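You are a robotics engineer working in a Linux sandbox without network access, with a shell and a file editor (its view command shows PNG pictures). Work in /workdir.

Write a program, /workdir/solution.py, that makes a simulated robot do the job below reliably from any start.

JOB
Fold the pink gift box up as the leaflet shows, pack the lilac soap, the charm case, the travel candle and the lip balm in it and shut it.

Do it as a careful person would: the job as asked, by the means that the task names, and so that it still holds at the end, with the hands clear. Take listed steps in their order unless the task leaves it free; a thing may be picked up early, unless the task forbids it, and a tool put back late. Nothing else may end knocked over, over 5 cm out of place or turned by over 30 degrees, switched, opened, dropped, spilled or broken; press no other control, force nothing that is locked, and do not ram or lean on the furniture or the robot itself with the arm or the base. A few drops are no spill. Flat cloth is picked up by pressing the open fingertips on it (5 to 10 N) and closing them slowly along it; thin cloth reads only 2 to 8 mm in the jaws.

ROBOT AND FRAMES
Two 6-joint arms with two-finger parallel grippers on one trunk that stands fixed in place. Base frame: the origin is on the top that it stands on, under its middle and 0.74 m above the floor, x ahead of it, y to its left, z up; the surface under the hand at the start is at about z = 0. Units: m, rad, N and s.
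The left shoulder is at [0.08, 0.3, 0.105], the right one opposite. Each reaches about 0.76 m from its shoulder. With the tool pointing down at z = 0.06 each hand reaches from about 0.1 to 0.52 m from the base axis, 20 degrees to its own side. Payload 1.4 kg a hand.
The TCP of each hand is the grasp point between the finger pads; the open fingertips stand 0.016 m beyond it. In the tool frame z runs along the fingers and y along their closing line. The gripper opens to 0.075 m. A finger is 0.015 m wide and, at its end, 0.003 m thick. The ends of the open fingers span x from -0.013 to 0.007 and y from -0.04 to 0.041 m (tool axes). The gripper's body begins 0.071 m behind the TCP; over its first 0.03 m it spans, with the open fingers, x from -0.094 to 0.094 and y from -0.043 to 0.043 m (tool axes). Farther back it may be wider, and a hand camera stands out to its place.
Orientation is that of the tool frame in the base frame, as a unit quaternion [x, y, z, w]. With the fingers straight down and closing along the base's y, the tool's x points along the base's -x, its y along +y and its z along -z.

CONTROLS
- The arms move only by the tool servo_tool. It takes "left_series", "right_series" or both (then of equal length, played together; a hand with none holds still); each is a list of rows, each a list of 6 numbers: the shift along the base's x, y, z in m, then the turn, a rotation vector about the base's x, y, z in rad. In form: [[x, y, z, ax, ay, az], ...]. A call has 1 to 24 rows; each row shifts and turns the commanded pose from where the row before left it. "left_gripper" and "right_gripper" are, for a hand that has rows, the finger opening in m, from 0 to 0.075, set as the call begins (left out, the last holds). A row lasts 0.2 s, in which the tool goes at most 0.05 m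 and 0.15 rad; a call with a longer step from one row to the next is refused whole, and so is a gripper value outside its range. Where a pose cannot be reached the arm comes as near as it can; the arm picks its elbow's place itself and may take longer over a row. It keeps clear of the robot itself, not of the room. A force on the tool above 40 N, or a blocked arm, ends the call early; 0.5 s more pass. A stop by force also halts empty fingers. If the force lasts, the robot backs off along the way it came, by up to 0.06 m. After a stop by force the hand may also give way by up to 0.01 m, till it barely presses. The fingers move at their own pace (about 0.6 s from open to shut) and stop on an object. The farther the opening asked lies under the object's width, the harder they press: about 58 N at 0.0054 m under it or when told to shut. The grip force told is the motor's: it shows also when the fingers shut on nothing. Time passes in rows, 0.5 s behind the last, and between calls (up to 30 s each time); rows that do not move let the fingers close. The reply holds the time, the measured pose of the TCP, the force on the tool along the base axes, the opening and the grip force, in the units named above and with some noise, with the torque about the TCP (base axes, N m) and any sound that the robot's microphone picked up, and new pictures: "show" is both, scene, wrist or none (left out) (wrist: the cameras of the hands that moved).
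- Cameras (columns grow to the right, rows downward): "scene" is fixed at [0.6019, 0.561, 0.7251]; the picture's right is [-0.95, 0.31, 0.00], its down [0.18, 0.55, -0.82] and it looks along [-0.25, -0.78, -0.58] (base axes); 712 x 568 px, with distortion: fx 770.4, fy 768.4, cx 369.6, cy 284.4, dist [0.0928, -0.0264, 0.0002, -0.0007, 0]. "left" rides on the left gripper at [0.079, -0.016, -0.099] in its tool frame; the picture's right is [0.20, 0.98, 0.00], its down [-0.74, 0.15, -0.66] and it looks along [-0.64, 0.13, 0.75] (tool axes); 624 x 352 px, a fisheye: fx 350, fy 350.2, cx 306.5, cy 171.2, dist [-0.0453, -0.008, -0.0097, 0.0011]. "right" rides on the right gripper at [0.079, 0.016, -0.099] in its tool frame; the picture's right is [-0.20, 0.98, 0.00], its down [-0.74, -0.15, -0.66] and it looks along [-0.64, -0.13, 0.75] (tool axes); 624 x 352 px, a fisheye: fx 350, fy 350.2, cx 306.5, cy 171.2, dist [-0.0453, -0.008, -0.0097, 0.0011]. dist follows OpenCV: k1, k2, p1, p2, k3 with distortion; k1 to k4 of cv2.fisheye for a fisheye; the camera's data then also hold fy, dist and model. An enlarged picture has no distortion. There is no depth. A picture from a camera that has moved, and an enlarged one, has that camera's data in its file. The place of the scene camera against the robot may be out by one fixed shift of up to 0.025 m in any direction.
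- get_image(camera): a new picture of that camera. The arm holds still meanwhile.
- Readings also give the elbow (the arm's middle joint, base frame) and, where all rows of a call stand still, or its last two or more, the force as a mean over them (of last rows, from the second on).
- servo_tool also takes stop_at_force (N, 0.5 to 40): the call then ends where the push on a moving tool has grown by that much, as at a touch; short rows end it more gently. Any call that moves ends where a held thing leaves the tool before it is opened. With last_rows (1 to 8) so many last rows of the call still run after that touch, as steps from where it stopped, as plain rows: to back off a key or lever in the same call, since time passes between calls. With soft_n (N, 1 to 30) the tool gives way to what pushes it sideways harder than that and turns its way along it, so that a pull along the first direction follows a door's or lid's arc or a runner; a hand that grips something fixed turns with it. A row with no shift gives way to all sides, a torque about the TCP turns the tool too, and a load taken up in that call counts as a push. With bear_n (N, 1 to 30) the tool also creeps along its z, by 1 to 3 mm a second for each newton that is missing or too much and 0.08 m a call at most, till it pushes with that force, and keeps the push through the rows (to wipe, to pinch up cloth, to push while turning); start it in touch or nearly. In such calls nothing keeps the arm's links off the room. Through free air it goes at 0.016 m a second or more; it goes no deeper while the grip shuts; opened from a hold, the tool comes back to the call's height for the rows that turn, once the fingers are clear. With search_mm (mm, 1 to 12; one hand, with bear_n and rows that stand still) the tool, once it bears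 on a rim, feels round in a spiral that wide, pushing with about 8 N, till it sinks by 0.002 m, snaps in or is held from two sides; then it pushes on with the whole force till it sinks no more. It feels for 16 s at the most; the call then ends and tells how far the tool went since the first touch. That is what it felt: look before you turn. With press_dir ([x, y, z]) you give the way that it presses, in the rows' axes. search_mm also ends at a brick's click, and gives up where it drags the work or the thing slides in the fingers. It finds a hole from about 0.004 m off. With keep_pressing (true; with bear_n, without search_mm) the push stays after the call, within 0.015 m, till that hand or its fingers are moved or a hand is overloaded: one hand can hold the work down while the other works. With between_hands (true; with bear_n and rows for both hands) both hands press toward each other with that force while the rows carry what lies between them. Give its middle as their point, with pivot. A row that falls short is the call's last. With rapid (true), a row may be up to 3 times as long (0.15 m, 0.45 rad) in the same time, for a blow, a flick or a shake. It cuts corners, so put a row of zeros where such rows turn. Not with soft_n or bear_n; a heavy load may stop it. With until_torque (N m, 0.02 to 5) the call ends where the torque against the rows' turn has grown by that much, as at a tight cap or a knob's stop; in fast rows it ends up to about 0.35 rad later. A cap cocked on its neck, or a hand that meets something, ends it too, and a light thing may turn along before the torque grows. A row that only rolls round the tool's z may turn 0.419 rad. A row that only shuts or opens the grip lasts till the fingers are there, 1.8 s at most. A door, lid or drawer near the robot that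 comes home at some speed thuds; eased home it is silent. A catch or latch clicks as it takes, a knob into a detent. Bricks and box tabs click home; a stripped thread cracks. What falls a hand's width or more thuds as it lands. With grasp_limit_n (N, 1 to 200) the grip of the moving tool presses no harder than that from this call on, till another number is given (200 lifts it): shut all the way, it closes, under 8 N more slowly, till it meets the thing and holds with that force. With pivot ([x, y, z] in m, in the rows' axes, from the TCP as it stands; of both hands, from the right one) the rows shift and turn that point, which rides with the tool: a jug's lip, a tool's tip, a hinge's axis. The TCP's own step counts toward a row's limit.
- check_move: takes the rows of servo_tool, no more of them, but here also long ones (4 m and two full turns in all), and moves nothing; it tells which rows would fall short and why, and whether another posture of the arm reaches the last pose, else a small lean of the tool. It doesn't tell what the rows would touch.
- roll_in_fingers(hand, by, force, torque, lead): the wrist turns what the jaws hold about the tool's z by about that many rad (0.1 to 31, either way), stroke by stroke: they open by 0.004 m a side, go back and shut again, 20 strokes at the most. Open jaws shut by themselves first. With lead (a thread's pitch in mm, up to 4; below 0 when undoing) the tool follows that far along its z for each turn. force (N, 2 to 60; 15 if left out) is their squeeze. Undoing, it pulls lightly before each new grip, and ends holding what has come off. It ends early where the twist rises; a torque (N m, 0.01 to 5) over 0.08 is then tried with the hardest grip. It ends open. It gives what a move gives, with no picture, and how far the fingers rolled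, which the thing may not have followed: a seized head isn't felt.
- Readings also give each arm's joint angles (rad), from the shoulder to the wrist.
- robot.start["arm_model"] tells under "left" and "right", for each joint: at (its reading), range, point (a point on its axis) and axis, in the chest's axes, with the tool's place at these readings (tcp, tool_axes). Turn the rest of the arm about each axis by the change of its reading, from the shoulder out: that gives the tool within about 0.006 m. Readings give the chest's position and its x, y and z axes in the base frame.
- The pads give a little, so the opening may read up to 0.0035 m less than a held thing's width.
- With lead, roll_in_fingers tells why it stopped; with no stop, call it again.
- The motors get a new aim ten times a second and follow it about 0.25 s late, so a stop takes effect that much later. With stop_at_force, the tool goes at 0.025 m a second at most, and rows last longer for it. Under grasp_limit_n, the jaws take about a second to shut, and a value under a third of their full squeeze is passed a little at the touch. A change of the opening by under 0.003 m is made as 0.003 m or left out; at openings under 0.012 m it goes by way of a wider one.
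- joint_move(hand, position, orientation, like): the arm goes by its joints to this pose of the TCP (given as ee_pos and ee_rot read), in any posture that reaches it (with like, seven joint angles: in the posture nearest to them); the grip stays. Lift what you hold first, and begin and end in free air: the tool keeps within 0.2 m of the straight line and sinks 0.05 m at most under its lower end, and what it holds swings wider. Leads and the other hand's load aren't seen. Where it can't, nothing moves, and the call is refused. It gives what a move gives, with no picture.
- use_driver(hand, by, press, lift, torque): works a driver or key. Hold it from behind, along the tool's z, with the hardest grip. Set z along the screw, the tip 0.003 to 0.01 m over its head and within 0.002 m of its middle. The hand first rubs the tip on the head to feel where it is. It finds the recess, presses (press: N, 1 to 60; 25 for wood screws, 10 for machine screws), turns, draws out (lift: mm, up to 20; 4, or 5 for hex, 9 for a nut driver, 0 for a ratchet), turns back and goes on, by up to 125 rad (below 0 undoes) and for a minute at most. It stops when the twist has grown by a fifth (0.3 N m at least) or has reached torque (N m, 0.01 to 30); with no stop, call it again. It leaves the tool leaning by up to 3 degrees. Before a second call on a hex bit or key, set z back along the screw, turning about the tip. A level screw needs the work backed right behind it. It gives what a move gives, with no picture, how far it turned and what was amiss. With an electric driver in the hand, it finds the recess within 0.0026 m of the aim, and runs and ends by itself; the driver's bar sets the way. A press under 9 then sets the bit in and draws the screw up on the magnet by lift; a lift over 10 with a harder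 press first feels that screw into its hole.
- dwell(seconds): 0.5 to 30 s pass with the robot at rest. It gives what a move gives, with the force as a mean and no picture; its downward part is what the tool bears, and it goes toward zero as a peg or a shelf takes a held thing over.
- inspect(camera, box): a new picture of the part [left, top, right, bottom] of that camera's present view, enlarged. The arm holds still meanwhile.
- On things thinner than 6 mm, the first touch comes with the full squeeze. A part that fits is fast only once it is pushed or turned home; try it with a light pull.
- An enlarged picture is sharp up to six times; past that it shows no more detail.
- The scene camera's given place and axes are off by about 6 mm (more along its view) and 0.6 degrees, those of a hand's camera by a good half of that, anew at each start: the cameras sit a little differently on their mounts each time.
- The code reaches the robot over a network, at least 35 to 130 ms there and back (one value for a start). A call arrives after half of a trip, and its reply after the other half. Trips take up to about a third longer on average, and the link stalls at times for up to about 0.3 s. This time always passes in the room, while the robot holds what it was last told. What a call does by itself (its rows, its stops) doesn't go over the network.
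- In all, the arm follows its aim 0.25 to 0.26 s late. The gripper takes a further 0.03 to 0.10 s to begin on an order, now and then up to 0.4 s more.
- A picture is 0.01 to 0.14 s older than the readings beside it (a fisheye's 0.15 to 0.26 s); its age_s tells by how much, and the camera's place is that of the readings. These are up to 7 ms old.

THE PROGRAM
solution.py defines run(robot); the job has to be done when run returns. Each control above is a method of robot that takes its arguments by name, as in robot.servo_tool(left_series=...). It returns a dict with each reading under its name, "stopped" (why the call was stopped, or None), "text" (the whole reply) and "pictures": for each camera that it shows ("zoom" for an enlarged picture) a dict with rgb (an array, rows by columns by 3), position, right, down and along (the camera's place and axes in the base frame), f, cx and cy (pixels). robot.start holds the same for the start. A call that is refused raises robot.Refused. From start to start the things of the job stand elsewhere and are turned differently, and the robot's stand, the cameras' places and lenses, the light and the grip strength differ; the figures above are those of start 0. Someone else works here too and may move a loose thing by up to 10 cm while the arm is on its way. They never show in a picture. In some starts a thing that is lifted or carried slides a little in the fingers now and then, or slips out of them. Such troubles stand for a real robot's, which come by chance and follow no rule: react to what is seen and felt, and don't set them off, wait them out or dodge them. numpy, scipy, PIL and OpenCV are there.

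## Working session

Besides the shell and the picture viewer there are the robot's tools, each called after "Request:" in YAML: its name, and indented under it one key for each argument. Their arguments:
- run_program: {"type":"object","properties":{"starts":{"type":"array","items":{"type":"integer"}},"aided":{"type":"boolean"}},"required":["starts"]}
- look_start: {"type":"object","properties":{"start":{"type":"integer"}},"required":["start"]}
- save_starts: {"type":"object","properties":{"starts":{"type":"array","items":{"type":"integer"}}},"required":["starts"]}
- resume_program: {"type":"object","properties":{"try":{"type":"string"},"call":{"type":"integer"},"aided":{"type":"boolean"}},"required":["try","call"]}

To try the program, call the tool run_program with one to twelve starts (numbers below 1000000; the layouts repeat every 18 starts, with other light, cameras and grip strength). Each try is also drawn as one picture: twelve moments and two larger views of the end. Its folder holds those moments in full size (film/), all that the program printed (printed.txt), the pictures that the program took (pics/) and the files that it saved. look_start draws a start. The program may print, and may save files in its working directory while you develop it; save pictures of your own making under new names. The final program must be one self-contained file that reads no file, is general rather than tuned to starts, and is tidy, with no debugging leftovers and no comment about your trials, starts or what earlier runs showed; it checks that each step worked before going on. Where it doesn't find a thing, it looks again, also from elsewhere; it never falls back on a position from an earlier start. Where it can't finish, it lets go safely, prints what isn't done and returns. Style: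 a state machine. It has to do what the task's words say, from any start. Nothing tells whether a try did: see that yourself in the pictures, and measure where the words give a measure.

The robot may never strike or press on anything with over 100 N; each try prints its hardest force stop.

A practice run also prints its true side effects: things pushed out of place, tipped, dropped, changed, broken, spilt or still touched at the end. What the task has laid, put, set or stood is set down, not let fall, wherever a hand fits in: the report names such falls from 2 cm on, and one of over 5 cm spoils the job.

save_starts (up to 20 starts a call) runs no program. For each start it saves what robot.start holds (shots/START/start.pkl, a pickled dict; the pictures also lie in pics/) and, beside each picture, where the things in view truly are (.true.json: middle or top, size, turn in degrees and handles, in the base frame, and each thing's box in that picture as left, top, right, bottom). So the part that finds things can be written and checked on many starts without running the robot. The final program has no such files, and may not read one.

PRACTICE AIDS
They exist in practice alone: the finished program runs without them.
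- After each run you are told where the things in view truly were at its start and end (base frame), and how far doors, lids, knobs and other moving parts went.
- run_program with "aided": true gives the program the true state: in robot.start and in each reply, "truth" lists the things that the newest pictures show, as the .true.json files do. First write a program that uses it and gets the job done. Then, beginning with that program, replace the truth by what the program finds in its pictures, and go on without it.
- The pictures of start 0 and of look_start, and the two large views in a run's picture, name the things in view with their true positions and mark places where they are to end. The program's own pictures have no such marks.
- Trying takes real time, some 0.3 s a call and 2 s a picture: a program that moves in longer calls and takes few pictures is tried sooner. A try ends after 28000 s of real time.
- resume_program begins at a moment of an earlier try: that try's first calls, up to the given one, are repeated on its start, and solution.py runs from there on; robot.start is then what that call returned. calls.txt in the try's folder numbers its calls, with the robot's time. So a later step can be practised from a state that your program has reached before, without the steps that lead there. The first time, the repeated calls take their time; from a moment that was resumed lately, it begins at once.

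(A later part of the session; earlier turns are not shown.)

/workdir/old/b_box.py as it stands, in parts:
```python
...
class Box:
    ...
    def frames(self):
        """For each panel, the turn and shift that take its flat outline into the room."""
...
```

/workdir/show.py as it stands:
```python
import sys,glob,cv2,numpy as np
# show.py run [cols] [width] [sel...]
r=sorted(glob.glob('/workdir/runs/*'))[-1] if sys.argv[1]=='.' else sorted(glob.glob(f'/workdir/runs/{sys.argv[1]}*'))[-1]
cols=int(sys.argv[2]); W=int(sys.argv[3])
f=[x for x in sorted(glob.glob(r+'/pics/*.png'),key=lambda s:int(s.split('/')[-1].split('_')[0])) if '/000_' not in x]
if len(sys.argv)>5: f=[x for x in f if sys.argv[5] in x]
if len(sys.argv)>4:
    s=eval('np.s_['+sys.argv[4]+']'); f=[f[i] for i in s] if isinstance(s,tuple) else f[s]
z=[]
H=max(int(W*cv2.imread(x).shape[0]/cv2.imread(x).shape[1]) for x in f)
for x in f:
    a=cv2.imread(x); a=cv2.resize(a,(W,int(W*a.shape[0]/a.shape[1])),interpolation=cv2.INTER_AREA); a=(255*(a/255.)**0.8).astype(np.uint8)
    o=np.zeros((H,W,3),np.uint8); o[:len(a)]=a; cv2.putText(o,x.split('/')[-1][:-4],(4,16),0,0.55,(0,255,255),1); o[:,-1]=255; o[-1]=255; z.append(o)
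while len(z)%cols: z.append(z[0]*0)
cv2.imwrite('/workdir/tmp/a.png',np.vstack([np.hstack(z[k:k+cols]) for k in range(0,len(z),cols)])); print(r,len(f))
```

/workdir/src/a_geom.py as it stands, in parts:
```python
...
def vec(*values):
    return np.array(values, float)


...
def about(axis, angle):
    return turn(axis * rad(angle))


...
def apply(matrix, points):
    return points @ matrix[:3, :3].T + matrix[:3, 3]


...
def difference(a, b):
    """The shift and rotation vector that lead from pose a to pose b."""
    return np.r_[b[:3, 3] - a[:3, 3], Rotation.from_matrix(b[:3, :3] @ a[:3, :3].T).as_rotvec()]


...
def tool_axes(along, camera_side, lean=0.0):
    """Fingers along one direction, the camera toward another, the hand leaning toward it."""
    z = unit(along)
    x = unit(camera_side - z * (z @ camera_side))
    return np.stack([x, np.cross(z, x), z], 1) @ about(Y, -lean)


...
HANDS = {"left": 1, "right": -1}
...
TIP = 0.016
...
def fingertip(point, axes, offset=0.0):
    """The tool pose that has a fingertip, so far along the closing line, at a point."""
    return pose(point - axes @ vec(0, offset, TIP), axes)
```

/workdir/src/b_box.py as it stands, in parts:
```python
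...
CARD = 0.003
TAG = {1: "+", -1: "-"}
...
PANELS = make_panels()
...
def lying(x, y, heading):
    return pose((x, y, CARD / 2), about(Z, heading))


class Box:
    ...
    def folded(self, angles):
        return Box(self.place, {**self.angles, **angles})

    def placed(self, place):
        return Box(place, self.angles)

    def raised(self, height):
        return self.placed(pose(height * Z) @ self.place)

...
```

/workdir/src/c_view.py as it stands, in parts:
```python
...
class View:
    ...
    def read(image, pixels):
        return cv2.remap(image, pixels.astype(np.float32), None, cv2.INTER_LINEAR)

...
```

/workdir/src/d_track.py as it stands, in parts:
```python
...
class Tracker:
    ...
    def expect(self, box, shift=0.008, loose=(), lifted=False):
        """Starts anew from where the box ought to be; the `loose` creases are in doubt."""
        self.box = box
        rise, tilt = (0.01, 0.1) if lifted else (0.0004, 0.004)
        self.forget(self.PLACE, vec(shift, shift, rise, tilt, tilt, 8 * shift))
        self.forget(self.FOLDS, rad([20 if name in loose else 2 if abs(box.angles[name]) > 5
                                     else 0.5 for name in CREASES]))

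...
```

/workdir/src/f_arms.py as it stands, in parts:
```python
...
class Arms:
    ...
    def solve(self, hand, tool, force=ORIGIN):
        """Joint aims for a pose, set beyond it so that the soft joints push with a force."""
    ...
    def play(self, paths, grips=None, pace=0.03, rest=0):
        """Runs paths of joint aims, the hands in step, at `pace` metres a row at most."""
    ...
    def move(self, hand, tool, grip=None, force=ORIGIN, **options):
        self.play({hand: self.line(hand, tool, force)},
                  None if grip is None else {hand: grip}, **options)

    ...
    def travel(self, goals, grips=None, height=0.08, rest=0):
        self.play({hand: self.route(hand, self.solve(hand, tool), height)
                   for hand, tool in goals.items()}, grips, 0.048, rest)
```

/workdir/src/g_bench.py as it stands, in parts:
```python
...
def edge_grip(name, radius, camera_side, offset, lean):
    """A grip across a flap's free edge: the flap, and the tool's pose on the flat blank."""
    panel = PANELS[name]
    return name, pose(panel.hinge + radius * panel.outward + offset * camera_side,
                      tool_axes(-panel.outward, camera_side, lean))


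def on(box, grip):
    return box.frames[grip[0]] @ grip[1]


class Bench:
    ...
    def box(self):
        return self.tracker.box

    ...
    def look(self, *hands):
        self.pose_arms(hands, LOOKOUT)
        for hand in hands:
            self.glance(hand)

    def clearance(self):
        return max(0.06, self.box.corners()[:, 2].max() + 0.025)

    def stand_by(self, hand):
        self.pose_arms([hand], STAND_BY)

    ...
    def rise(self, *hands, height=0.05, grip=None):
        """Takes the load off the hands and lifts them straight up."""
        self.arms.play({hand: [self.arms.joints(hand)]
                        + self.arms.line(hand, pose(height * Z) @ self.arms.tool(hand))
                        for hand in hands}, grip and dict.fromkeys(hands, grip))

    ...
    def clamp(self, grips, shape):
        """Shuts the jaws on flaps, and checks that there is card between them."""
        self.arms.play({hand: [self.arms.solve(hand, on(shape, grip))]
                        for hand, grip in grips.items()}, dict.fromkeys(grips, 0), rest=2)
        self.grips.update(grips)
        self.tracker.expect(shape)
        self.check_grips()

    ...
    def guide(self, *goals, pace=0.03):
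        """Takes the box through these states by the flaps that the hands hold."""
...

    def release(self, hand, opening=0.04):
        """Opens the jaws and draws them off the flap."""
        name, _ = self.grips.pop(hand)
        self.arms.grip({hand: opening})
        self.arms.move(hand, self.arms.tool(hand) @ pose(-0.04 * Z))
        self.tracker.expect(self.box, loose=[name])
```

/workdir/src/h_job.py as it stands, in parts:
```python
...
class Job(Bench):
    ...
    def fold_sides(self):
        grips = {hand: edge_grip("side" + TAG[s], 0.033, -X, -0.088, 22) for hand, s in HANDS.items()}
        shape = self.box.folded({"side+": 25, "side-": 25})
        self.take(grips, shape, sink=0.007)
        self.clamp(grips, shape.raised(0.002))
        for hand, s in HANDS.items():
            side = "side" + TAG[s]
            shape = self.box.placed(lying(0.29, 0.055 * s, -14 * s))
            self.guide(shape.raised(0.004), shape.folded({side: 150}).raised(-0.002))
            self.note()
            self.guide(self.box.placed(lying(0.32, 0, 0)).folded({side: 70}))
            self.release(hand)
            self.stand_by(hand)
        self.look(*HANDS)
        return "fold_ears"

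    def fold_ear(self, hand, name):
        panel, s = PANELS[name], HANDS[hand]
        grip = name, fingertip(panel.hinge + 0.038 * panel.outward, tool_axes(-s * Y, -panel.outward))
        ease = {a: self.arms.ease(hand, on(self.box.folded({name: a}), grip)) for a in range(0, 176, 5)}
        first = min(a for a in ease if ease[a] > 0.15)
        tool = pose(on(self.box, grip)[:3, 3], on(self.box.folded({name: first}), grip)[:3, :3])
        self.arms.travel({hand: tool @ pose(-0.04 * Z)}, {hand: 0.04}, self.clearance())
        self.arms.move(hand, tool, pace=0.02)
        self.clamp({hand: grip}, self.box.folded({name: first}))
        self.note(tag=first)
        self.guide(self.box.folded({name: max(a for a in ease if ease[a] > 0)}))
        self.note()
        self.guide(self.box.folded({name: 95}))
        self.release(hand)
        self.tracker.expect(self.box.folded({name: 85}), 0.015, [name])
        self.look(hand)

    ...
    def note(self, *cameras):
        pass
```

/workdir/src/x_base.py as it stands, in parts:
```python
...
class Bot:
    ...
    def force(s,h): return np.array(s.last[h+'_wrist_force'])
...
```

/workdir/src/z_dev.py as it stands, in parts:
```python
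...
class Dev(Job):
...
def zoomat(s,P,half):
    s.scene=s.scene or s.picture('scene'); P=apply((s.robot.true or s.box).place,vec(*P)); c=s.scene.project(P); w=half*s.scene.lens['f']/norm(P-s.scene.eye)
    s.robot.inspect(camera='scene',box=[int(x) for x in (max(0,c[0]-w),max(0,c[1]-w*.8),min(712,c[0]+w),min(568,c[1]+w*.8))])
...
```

Request:
resume_program:
  try: "026_start15"
  call: 73
  aided: true

```text
start 15: the program ran to its end; ended at 288 s after 88 calls; force stops 0; side effects: none; picture: runs/030_start15/film.png
truly, at the start (base frame, m): pink gift box middle [0.198, 0.074, 0.002], turned 91.0 degrees; lilac soap middle [0.235, -0.197, 0.013], turned -100.0 degrees; pink gift box inside top [0.197, 0.074, 0.003], turned 91.0 degrees; charm case middle [0.198, -0.108, 0.015], turned -169.0 degrees; travel candle middle [0.369, 0.265, 0.014], turned 104.0 degrees; lip balm middle [0.21, 0.448, 0.012], turned -155.0 degrees; pink gift box right front ear middle [0.286, 0.189, 0.002], turned to -0.0 degrees (shut 90.0, open 0.0); pink gift box inner wall middle [0.336, 0.078, 0.002], turned to 0.0 degrees (shut 90.0, open 0.0); pink gift box right side middle [0.196, 0.187, 0.002], turned to 0.0 degrees (shut 90.0, open 0.0); pink gift box wall top middle [0.311, 0.077, 0.002], turned to -0.0 degrees (shut 90.0, open 0.0); pink gift box front wall middle [0.287, 0.076, 0.002], turned to -0.0 degrees (shut 90.0, open 0.0); pink gift box left front ear middle [0.291, -0.036, 0.002], turned to -0.0 degrees (shut 90.0, open 0.0); pink gift box right back ear middle [0.108, 0.185, 0.002], turned to 0.0 degrees (shut 90.0, open 0.0); pink gift box left side middle [0.201, -0.039, 0.002], turned to 0.0 degrees (shut 90.0, open 0.0);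 pink gift box back wall middle [0.11, 0.072, 0.002], turned to -0.0 degrees (shut 90.0, open 0.0); pink gift box left back ear middle [0.113, -0.041, 0.002], turned to 0.0 degrees (shut 90.0, open 0.0)
truly, at the end (base frame, m): pink gift box middle [0.264, 0.04, 0.002], turned 160.0 degrees; lilac soap middle [0.245, -0.428, 0.013], turned -126.0 degrees; pink gift box inside top [0.263, 0.038, 0.003], turned 160.0 degrees; charm case middle [0.266, -0.247, 0.015], turned -168.0 degrees; travel candle middle [0.306, 0.473, 0.014], turned 128.0 degrees; lip balm middle [0.21, 0.448, 0.012], turned -155.0 degrees; pink gift box inner wall middle [0.292, 0.116, 0.061], turned to 20.7 degrees (shut 90.0, open 0.0); pink gift box wall top middle [0.296, 0.126, 0.039], turned to 46.4 degrees (shut 90.0, open 0.0); pink gift box left back ear middle [0.311, -0.049, 0.029], turned to 80.7 degrees (shut 90.0, open 0.0); pink gift box left front ear middle [0.357, 0.08, 0.03], turned to 73.9 degrees (shut 90.0, open 0.0); pink gift box front wall middle [0.291, 0.115, 0.019], turned to 52.5 degrees (shut 90.0, open 0.0); pink gift box right front ear middle [0.219, 0.13, 0.03], turned to 78.3 degrees (shut 90.0, open 0.0); pink gift box left side middle [0.356, 0.006, 0.022], turned to 71.7 degrees (shut 90.0, open 0.0); pink gift box left lid wing middle [0.3, -0.159, 0.002], turned to 0.2 degrees (shut 90.0, open 0.0); pink gift box back wall middle [0.233, -0.043, 0.002], turned to -0.0 degrees (shut 90.0, open 0.0); pink gift box right side middle [0.171, 0.074, 0.022], turned to 71.8 degrees (shut 90.0, open 0.0)
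truly, parts that move: pink gift box right front ear turns from 90 (shut) to 0 (open) degrees: -0 at the start, -0.3 to 166.9 on the way, 78.3 at the end; pink gift box inner wall turns from 90 (shut) to 0 (open) degrees: 0 at the start, 0 to 36.2 on the way, 20.7 at the end; pink gift box right side turns from 90 (shut) to 0 (open) degrees: 0 at the start, 0 to 77.1 on the way, 71.8 at the end; pink gift box wall top turns from 90 (shut) to 0 (open) degrees: -0 at the start, -0 to 81.5 on the way, 46.4 at the end; pink gift box front wall turns from 90 (shut) to 0 (open) degrees: -0 at the start, -0 to 96.7 on the way, 52.5 at the end; pink gift box left front ear turns from 90 (shut) to 0 (open) degrees: -0 at the start, -1.1 to 140.4 on the way, 73.9 at the end; pink gift box right back ear turns from 90 (shut) to 0 (open) degrees: 0 at the start, -1.3 to 158.7 on the way, 82.9 at the end; pink gift box left side turns from 90 (shut) to 0 (open) degrees: 0 at the start, 0 to 80.5 on the way, 71.7 at the end
```

```bash
cd /workdir && ./out 170; python3 show.py . 4 480 0:8 zoom
```

```text
== fold_ears call 74 t 120 (298,-15,2) h9 s+71 s-70
   79 0 (296,-15,2) h10 s+72 s-70 | w 2.1 75.0 F [2, 1, 1] [-1, 0, 0]
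   80  (341,-6,5) h22 nose-3 roll-0 s+69 be+159 s-70 | w 2.1 75.0 F [1, -2, 3] [0, 0, 0]
   88 0 (323,-14,2) h15 s+70 be+83 s-70 | w 1.8 75.0 F [0, 1, 0] [-1, 0, 0]
   89  (311,-8,2) h7 s+72 fe+167 be+83 s-70 | w 2.1 75.0 F [0, 0, 9] [-1, -1, 0]
   99 40 (355,-25,3) h-6 nose-1 roll-0 s+70 fe+86 be+83 s-72 be-23 | w 75.0 2.1 F [-1, 0, -1] [-1, -1, 0]
   100  (362,-24,8) h-3 nose-5 roll+0 s+70 fe+85 be+83 s-74 be-158 | w 75.0 2.1 F [-1, 0, -1] [-2, -2, 7]
   109 0 (361,-20,2) h-3 s+70 fe+85 be+83 s-72 be-81 | w 75.0 1.8 F [-1, 0, 0] [0, 0, 1]
   110  (356,-24,2) h1 s+70 fe+85 be+83 s-73 fe-140 be-81 | w 75.0 1.8 F [-1, -1, -1] [-2, 1, 8]
== take_front call 116 t 222 (359,-25,2) h-1 s+70 fe+85 be+83 s-70 fe-72 be-81
   120  (264,46,29) h70 nose-1 roll-14 s+70 fe+85 be+83 s-79 fe-72 be-81 | w 75.0 2.1 F [0, 0, 0] [3, 3, 0]
   126  (265,45,2) h70 fr=14 to=7 in=5 s+70 fe+85 be+83 s-80 fe-72 be-81 | w 2.1 2.1 F [1, 1, 0] [0, 0, 2]
== raise_front call 130 t 248 (265,44,4) h70 nose+2 roll-0 fr=8 to=8 in=8 s+70 fe+85 be+83 s-72 fe-72 be-81
   131 (115, 0) (265,44,2) h70 fr=84 to=18 in=14 s+70 fe+87 be+83 s-72 fe-87 be-81 | w 1.8 0.0 F [-2, 4, 5] [-2, 0, 14]
   132 (90, 40) (265,44,2) h70 fr=72 to=32 in=24 s+70 fe+86 be+83 s-72 fe-81 be-81 | w 1.8 0.0 F [-2, 2, 3] [0, 0, 14]
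  >> 133 the left forearm leant on something, up to 8 N
   133 (50, 100) (265,44,2) h70 fr=39 to=77 in=28 s+70 fe+86 be+83 s-72 fe-79 be-81 | w 2.1 0.0 F [-3, -3, 1] [0, -1, 14]
  >> 134 the left forearm leant on something, up to 22 N
   134 (15, 140) (265,44,2) h70 fr=28 to=82 in=36 s+70 fe+89 be+83 s-72 fe-85 be-81 | w 2.1 0.0 F [-3, -4, 6] [3, -3, 12]
  >> 135 the left forearm leant on something, up to 15 N
   135 (40, 70) (265,43,2) h70 fr=23 to=59 in=27 s+70 fe+86 be+83 s-72 fe-72 be-81 | w 1.8 0.0 F [0, -2, 0] [-1, -2, 15]
== roll_front call 139 t 265 (265,44,2) h70 fr=23 to=46 in=21 s+71 fe+86 be+83 s-71 fe-72 be-81
   141 [ 4. -3. -1.] (265,44,2) h70 fr=33 to=56 in=22 s+71 fe+86 be+83 s-71 fe-72 be-81 | w 39.9 0.0 F [2, 2, 0] [0, -1, 14]
   144 [ 3. -3.  1.] (265,44,2) h70 fr=56 to=59 in=23 s+71 fe+86 be+83 s-71 fe-75 be-81 | w 39.9 0.0 F [2, 4, 0] [-1, -1, 14]
   146 [ 2. -3.  3.] (265,44,2) h70 fr=83 to=50 in=23 s+71 fe+101 be+83 s-71 fe-102 be-81 | w 40.2 0.0 F [2, 5, 0] [1, -2, 16]
   148 [-5. -6. 12.] (265,44,2) h70 fr=96 to=47 in=24 s+76 fe+123 be+83 s-71 fe-121 be-81 | w 39.9 0.0 F [2, 5, 4] [0, -2, 15]
   150 [-6. -6. 28.] (265,43,2) h70 fr=97 to=46 in=29 s+76 fe+124 be+83 s-71 fe-123 be-81 | w 33.6 0.0 F [-3, 9, 18] [-1, -1, 14]
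   152 [-17.  -6.  33.] (265,43,2) h70 fr=96 to=48 in=29 s+77 fe+125 be+83 s-71 fe-124 be-81 | w 21.3 0.0 F [-4, 6, 19] [0, -2, 15]
   154 [-23.  -8.  32.] (265,44,2) h70 fr=96 to=54 in=23 s+77 fe+127 be+83 s-78 fe-126 be-81 | w 9.3 0.0 F [-4, 4, 19] [0, -3, 15]
   156  (265,44,2) h70 fr=72 to=72 in=20 s+77 fe+101 be+83 s-78 fe-97 be-81 | w 35.1 0.0 F [-4, 2, 14] [1, -3, 16]
== END done call 160 t 287 (264,40,2) h70 fr=52 to=46 in=21 s+72 fe+78 be+83 s-72 fe-74 be-81
/workdir/runs/030_start15 8
```

View /workdir/tmp/a.png

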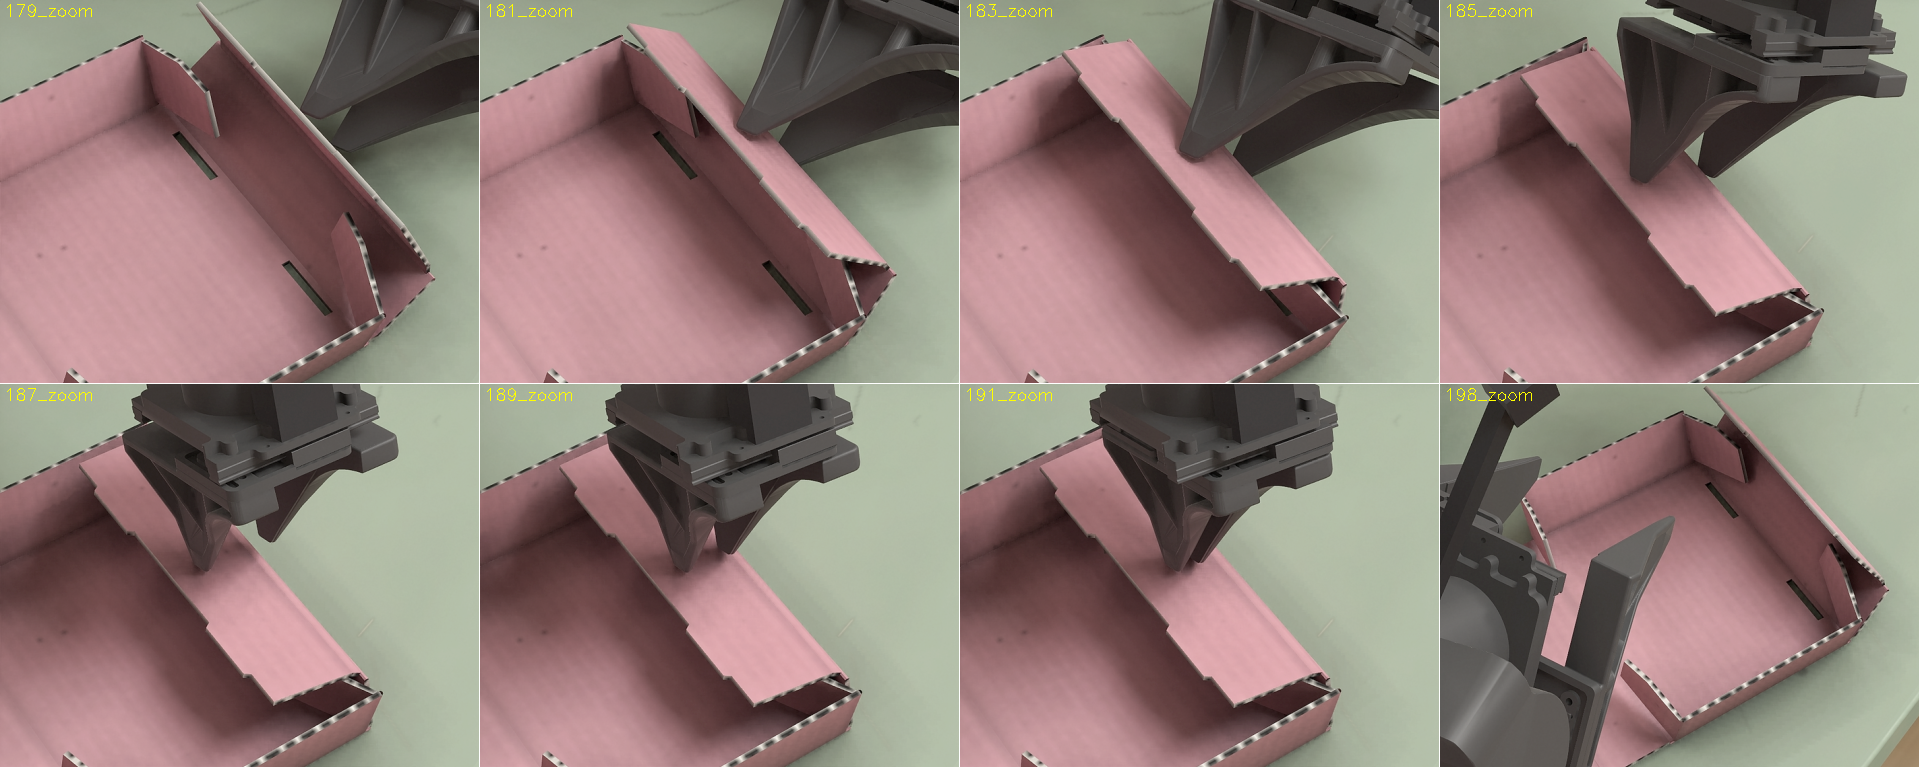

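```bash
cd /workdir && cat > exp/e31.py <<'E'
def test(self):
    hand = "left"
    def tool(out, height, tilt, opening=0.04):
        axes = about(Y, tilt) @ tool_axes(-Z, Y, 20)
        return self.box.place @ fingertip(vec(0.0682 + out, 0.005, height), axes, np.sign(axes[0, 1]) * opening / 2)
    def push(force, *spot):
        return self.arms.solve(hand, tool(*spot), self.box.place[:3, :3] @ vec(-force[0], 0, -force[1]))
    self.arms.travel({hand: tool(0.075, 0.024, 62)}, {hand: 0.04}, self.clearance())
    self.arms.play({hand:[push((0, 0), 0.04, 0.024, 62),push((2, 0), 0.015, 0.024, 62)]},pace=0.012)
    for force, *spot in (((3.5, 0), 0.002, 0.024, 50, 0.04),((3, 1), 0.003, 0.024, 32, 0.04),
                         ((2, 3), 0.003, 0.024, 18, 0.04), ((1, 5), 0.003, 0.022, 5, 0.036), ((1, 5), 0.002, 0.02, 0, 0.028), ((2, 3), 0, 0.02, 0, 0.018),
                         ((4, 2), 0, 0.02, 0, 0.008)):
        self.arms.play({hand: [push(force, *spot)]}, {hand: spot[-1]}, pace=0.012)
        self.note(tag=np.round(self.box.place[:3, :3].T @ difference(tool(*spot), self.arms.tool(hand))[:3] * 1e3))
        self.zoomat((0.06, 0, 0.03), 0.12)
    self.arms.play({hand: [push((0, 0), 0.012, 0.025, 0, 0.035)]}, {hand: 0.035})
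    self.note()
    self.rise(*HANDS)
    self.look(*HANDS)
    return "done"
Dev.test=test
E
./mkdev from=030:roll_front first=test extra=exp/e31.py; tail -n +136 runs/030_start15/calls.txt | head -5 | cut -c1-100
```

```text
resume 030_start15 call 139
136 259.5 s servo_tool
137 260.5 s servo_tool
138 264.8 s servo_tool
139 264.9 s get_image
140 269.0 s servo_tool
```

Request:
resume_program:
  try: "030_start15"
  call: 139
  aided: true

```text
start 15: the program ran to its end; ended at 290 s after 24 calls; force stops 0; side effects: none; picture: runs/031_start15/film.png
truly, at the start (base frame, m): pink gift box middle [0.198, 0.074, 0.002], turned 91.0 degrees; lilac soap middle [0.235, -0.197, 0.013], turned -100.0 degrees; pink gift box inside top [0.197, 0.074, 0.003], turned 91.0 degrees; charm case middle [0.198, -0.108, 0.015], turned -169.0 degrees; travel candle middle [0.369, 0.265, 0.014], turned 104.0 degrees; lip balm middle [0.21, 0.448, 0.012], turned -155.0 degrees; pink gift box right front ear middle [0.286, 0.189, 0.002], turned to -0.0 degrees (shut 90.0, open 0.0); pink gift box inner wall middle [0.336, 0.078, 0.002], turned to 0.0 degrees (shut 90.0, open 0.0); pink gift box right side middle [0.196, 0.187, 0.002], turned to 0.0 degrees (shut 90.0, open 0.0); pink gift box wall top middle [0.311, 0.077, 0.002], turned to -0.0 degrees (shut 90.0, open 0.0); pink gift box front wall middle [0.287, 0.076, 0.002], turned to -0.0 degrees (shut 90.0, open 0.0); pink gift box left front ear middle [0.291, -0.036, 0.002], turned to -0.0 degrees (shut 90.0, open 0.0); pink gift box right back ear middle [0.108, 0.185, 0.002], turned to 0.0 degrees (shut 90.0, open 0.0); pink gift box left side middle [0.201, -0.039, 0.002], turned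 to 0.0 degrees (shut 90.0, open 0.0); pink gift box back wall middle [0.11, 0.072, 0.002], turned to -0.0 degrees (shut 90.0, open 0.0); pink gift box left back ear middle [0.113, -0.041, 0.002], turned to 0.0 degrees (shut 90.0, open 0.0)
truly, at the end (base frame, m): pink gift box middle [0.252, 0.017, 0.002], turned 159.0 degrees; lilac soap middle [0.245, -0.428, 0.013], turned -126.0 degrees; pink gift box inside top [0.251, 0.015, 0.003], turned 159.0 degrees; charm case middle [0.266, -0.25, 0.015], turned -169.0 degrees; travel candle middle [0.306, 0.473, 0.014], turned 128.0 degrees; lip balm middle [0.21, 0.448, 0.012], turned -155.0 degrees; pink gift box inner wall middle [0.281, 0.092, 0.061], turned to 20.7 degrees (shut 90.0, open 0.0); pink gift box wall top middle [0.285, 0.102, 0.04], turned to 46.5 degrees (shut 90.0, open 0.0); pink gift box left back ear middle [0.298, -0.073, 0.029], turned to 80.7 degrees (shut 90.0, open 0.0); pink gift box left front ear middle [0.346, 0.056, 0.03], turned to 74.6 degrees (shut 90.0, open 0.0); pink gift box front wall middle [0.281, 0.091, 0.019], turned to 53.6 degrees (shut 90.0, open 0.0); pink gift box left side middle [0.344, -0.019, 0.022], turned to 71.9 degrees (shut 90.0, open 0.0); pink gift box right front ear middle [0.208, 0.104, 0.03], turned to 85.8 degrees (shut 90.0, open 0.0); pink gift box back wall middle [0.22, -0.065, 0.002], turned to 0.0 degrees (shut 90.0, open 0.0); pink gift box left lid wing middle [0.285, -0.183, 0.002], turned to 0.2 degrees (shut 90.0, open 0.0); pink gift box right side middle [0.16, 0.053, 0.022], turned to 71.8 degrees (shut 90.0, open 0.0)
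truly, parts that move: pink gift box right front ear turns from 90 (shut) to 0 (open) degrees: -0 at the start, -0.3 to 166.9 on the way, 85.8 at the end; pink gift box inner wall turns from 90 (shut) to 0 (open) degrees: 0 at the start, 0 to 36.2 on the way, 20.7 at the end; pink gift box right side turns from 90 (shut) to 0 (open) degrees: 0 at the start, 0 to 80.3 on the way, 71.8 at the end; pink gift box wall top turns from 90 (shut) to 0 (open) degrees: -0 at the start, -0 to 81.5 on the way, 46.5 at the end; pink gift box front wall turns from 90 (shut) to 0 (open) degrees: -0 at the start, -0 to 96 on the way, 53.6 at the end; pink gift box left front ear turns from 90 (shut) to 0 (open) degrees: -0 at the start, -1.1 to 140.4 on the way, 74.6 at the end; pink gift box right back ear turns from 90 (shut) to 0 (open) degrees: 0 at the start, -1.3 to 158.7 on the way, 82.9 at the end; pink gift box left side turns from 90 (shut) to 0 (open) degrees: 0 at the start, 0 to 82.6 on the way, 71.9 at the end
```

```bash
cd /workdir && ./out 170; python3 show.py . 4 400 0:8 zoom
```

```text
== test call 140 t 266 (265,44,2) h70 fr=23 to=46 in=21 s+71 fe+86 be+83 s-71 fe-72 be-81
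   143 [ 2. -3.  5.] (265,44,2) h70 fr=80 to=54 in=23 s+71 fe+100 be+83 s-71 fe-101 be-81 | w 40.2 0.0 F [3, 6, 2] [-1, 0, 15]
   146 [-6. -4.  8.] (265,44,2) h70 fr=96 to=52 in=23 s+77 fe+123 be+83 s-71 fe-124 be-81 | w 39.9 0.0 F [1, 4, 3] [0, -1, 15]
   148 [-3. -4. 16.] (265,44,2) h70 fr=96 to=52 in=24 s+78 fe+124 be+83 s-71 fe-125 be-81 | w 39.9 0.0 F [-1, 8, 12] [0, 0, 14]
   150 [-5. -3. 24.] (265,44,2) h70 fr=96 to=53 in=26 s+78 fe+125 be+83 s-71 fe-126 be-81 | w 35.7 0.0 F [-3, 8, 19] [0, -2, 15]
   152 [-11.  -3.  28.] (265,44,2) h70 fr=96 to=53 in=28 s+79 fe+126 be+83 s-71 fe-127 be-81 | w 27.6 0.0 F [-4, 6, 21] [-1, 0, 15]
   154 [-14.  -5.  29.] (265,44,2) h70 fr=95 to=58 in=23 s+80 fe+127 be+83 s-71 fe-128 be-81 | w 18.0 0.0 F [-4, 4, 20] [1, -2, 15]
   156 [-19.  -7.  31.] (265,44,2) h70 fr=95 to=61 in=19 s+80 fe+127 be+83 s-71 fe-127 be-81 | w 9.0 0.0 F [-4, 4, 18] [1, -2, 15]
   158  (266,44,2) h70 fr=93 to=60 in=27 s+80 fe+127 be+83 s-83 fe-125 be-81 | w 35.1 0.0 F [-2, 2, 11] [-1, -3, 15]
== END done call 162 t 290 (252,17,2) h69 fr=54 to=46 in=21 s+72 fe+86 be+83 s-72 fe-75 be-81
/workdir/runs/031_start15 8
```

View /workdir/tmp/a.png

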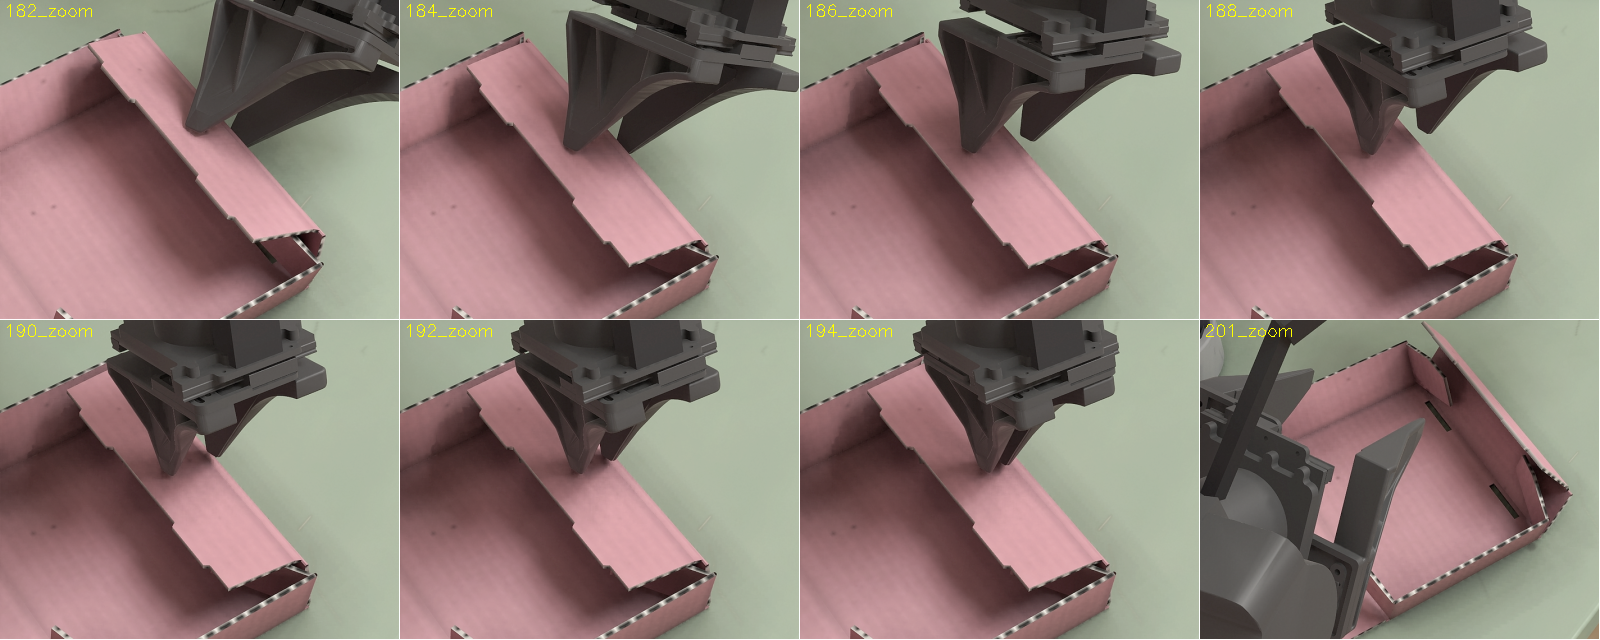

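```bash
cd /workdir && python3 - <<'E'
s=open('src/g_bench.py').read()
s=s.replace('''    def release(self, hand''','''    def flatten(self, hand, force=12.0):
        """Folds the held flap right over, and presses it flat with the outer fingertip."""
        grip = name, tool = self.grips.pop(hand)
        spot = apply(tool, TIP * Z) - CARD / 2 * Z

        def push(angle, pitch, opening, force):
            point = apply(self.box.folded({name: angle}).frames[name], spot)
            axes = on(self.box.folded({name: pitch}), grip)[:3, :3]
            return self.arms.solve(hand, fingertip(point, axes, -tool[2, 1] * opening / 2), -force * Z)

        for opening, steps in ((0, [(135, 135, 4)]), (0.014, [(138, 125, 4), (140, 115, 4)]),
                               (0.022, [(145, 100, 5)]), (0.032, [(160, 85, 6), (180, 80, force)]),
                               (0.032, [(170, 80, 3), (150, 80, 2), (120, 80, 0)])):
            self.arms.play({hand: [push(angle, pitch, opening, load) for angle, pitch, load in steps]},
                           {hand: opening}, 0.012)
            self.note()
            if OPT.get('z'): self.zoomat(spot * (1, 1, 0) - 0.04 * PANELS[name].outward + 0.02 * Z, 0.12)
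        self.rise(hand, grip=0.05)
        self.tracker.expect(self.box.folded({name: 90}), 0.015, [name])

    def release(self, hand''')
open('src/g_bench.py','w').write(s)
s=open('src/h_job.py').read()
a=s.index('        for hand, s in HANDS.items():\n            side = "side"'); b=s.index('    def fold_ear(')
s=s[:a]+'''        for hand, s in HANDS.items():
            side = "side" + TAG[s]
            if s > 0:
                shape = self.box.placed(lying(0.3, 0, 0))
                self.guide(shape.folded({"side+": 65, "side-": 65}).raised(0.002), shape.folded({"side+": 30, "side-": 30}))
            grip = edge_grip(side, 0.04, -X, 0.0, 15)
            self.arms.grip({hand: 0.02})
            self.arms.move(hand, on(self.box, grip))
            self.clamp({hand: grip}, self.box)
            self.note()
            if s > 0:
                self.arms.grip({"right": 0.02})
                grip = edge_grip("side-", 0.04, -X, 0.0, 15)
                self.arms.move("right", on(self.box, grip))
                self.clamp({"right": grip}, self.box)
            self.guide(self.box.placed(lying(0.3, 0.03 * s, -8 * s)).folded({side: 135}))
            self.flatten(hand)
            self.stand_by(hand)
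            self.note()
        self.look(*HANDS)
        return "fold_ears"

'''+s[b:]
open('src/h_job.py','w').write(s)
E
./mkdev from=025:fold_sides last=fold_ears z=1; python3 dry.py
```

```text
resume 025_start15 call 54
== fold_sides call 55 t 0 (379,3,2) h3 
== END fold_ears call 85 t 50 (379,3,2) h3 
```

Request:
resume_program:
  try: "025_start15"
  call: 54
  aided: true

```text
start 15: the program ran to its end; ended at 138 s after 46 calls; force stops 0; side effects: none; picture: runs/032_start15/film.png
truly, at the start (base frame, m): pink gift box middle [0.198, 0.074, 0.002], turned 91.0 degrees; lilac soap middle [0.235, -0.197, 0.013], turned -100.0 degrees; pink gift box inside top [0.197, 0.074, 0.003], turned 91.0 degrees; charm case middle [0.198, -0.108, 0.015], turned -169.0 degrees; travel candle middle [0.369, 0.265, 0.014], turned 104.0 degrees; lip balm middle [0.21, 0.448, 0.012], turned -155.0 degrees; pink gift box right front ear middle [0.286, 0.189, 0.002], turned to -0.0 degrees (shut 90.0, open 0.0); pink gift box inner wall middle [0.336, 0.078, 0.002], turned to 0.0 degrees (shut 90.0, open 0.0); pink gift box right side middle [0.196, 0.187, 0.002], turned to 0.0 degrees (shut 90.0, open 0.0); pink gift box wall top middle [0.311, 0.077, 0.002], turned to -0.0 degrees (shut 90.0, open 0.0); pink gift box front wall middle [0.287, 0.076, 0.002], turned to -0.0 degrees (shut 90.0, open 0.0); pink gift box left front ear middle [0.291, -0.036, 0.002], turned to -0.0 degrees (shut 90.0, open 0.0); pink gift box right back ear middle [0.108, 0.185, 0.002], turned to 0.0 degrees (shut 90.0, open 0.0); pink gift box left side middle [0.201, -0.039, 0.002], turned to 0.0 degrees (shut 90.0, open 0.0); pink gift box back wall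 middle [0.11, 0.072, 0.002], turned to -0.0 degrees (shut 90.0, open 0.0); pink gift box left back ear middle [0.113, -0.041, 0.002], turned to 0.0 degrees (shut 90.0, open 0.0)
truly, at the end (base frame, m): pink gift box middle [0.287, -0.005, 0.002], turned 100.0 degrees; lilac soap middle [0.245, -0.428, 0.013], turned -126.0 degrees; pink gift box inside top [0.285, -0.005, 0.003], turned 100.0 degrees; charm case middle [0.232, -0.185, 0.015], turned -166.0 degrees; travel candle middle [0.306, 0.473, 0.014], turned 128.0 degrees; lip balm middle [0.21, 0.448, 0.012], turned -155.0 degrees; pink gift box left side middle [0.303, -0.102, 0.022], turned to 70.8 degrees (shut 90.0, open 0.0); pink gift box right side middle [0.271, 0.092, 0.022], turned to 71.3 degrees (shut 90.0, open 0.0); pink gift box right front ear middle [0.36, 0.107, 0.022], turned to -0.1 degrees (shut 90.0, open 0.0); pink gift box left front ear middle [0.393, -0.087, 0.022], turned to -0.0 degrees (shut 90.0, open 0.0); pink gift box left back ear middle [0.217, -0.117, 0.022], turned to 0.0 degrees (shut 90.0, open 0.0); pink gift box right back ear middle [0.184, 0.077, 0.022], turned to 0.0 degrees (shut 90.0, open 0.0); pink gift box front wall middle [0.374, 0.01, 0.002], turned to 0.2 degrees (shut 90.0, open 0.0); pink gift box wall top middle [0.399, 0.014, 0.002], turned to -0.0 degrees (shut 90.0, open 0.0); pink gift box inner wall middle [0.423, 0.018, 0.002], turned to -0.0 degrees (shut 90.0, open 0.0); pink gift box back wall middle [0.2, -0.02, 0.002], turned to 0.0 degrees (shut 90.0, open 0.0)
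truly, parts that move: pink gift box right front ear turns from 90 (shut) to 0 (open) degrees: -0 at the start, -0.1 to 2 on the way, -0.1 at the end; pink gift box inner wall turns from 90 (shut) to 0 (open) degrees: 0 at the start, 0 to 0 on the way, -0 at the end; pink gift box right side turns from 90 (shut) to 0 (open) degrees: 0 at the start, 0 to 133.7 on the way, 71.3 at the end; pink gift box wall top turns from 90 (shut) to 0 (open) degrees: -0 at the start, -0 to -0 on the way, -0 at the end; pink gift box front wall turns from 90 (shut) to 0 (open) degrees: -0 at the start, -0.3 to 0.6 on the way, 0.2 at the end; pink gift box left front ear turns from 90 (shut) to 0 (open) degrees: -0 at the start, -0 to 1.8 on the way, -0 at the end; pink gift box right back ear turns from 90 (shut) to 0 (open) degrees: 0 at the start, 0 to 0.2 on the way, 0 at the end; pink gift box left side turns from 90 (shut) to 0 (open) degrees: 0 at the start, 0 to 133.4 on the way, 70.8 at the end
```

```bash
cd /workdir && ./out 170; python3 show.py . 5 380 0:10 zoom
```

```text
== fold_sides call 55 t 84 (379,3,2) h3 
   63  (299,-2,2) h-0 s+30 s-30 | w 2.1 2.1 F [1, -1, -1] [-1, 0, 1]
   68  (299,28,2) h-8 s+134 s-30 | w 2.1 2.1 F [-1, 1, 5] [3, 1, 0]
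   71  (299,28,2) h-8 s+119 s-30 | w 14.1 2.1 F [0, 0, 2] [0, -2, 0]
   73  (299,28,2) h-8 s+102 s-30 | w 22.2 2.1 F [1, 2, 2] [1, -3, 1]
   75  (299,28,2) h-8 s+77 s-30 | w 32.1 2.1 F [2, 3, 16] [1, -3, 0]
   77  (299,28,7) h-8 nose-0 roll+3 s+80 s-33 | w 32.4 2.1 F [0, 1, -1] [2, -2, 1]
   80  (299,28,2) h-8 s+72 s-30 | w 75.0 2.1 F [-2, 0, -1] [1, 0, 1]
   83  (299,29,2) h-7 s+72 s-30 | w 75.0 2.1 F [-2, 0, -2] [2, 0, -1]
   85  (295,-28,2) h7 s+72 s-133 | w 75.0 2.1 F [-1, 0, 0] [-1, 0, 5]
   87  (291,-14,2) h9 s+71 s-110 | w 75.0 14.1 F [-1, 0, -1] [0, -1, 1]
   89  (288,-9,2) h9 s+71 s-88 | w 75.0 22.2 F [-2, 0, 0] [2, 1, 2]
   91  (287,-5,2) h10 s+71 s-71 | w 75.0 32.1 F [-2, 0, -1] [1, 0, 14]
   93  (287,-5,2) h10 s+71 s-71 | w 75.0 32.1 F [-1, 0, 0] [1, 1, -1]
   96  (287,-5,2) h10 s+71 s-71 | w 75.0 75.0 F [-1, 0, 0] [0, 0, 0]
== END fold_ears call 99 t 138 (287,-5,2) h10 s+71 s-71
/workdir/runs/032_start15 10
```

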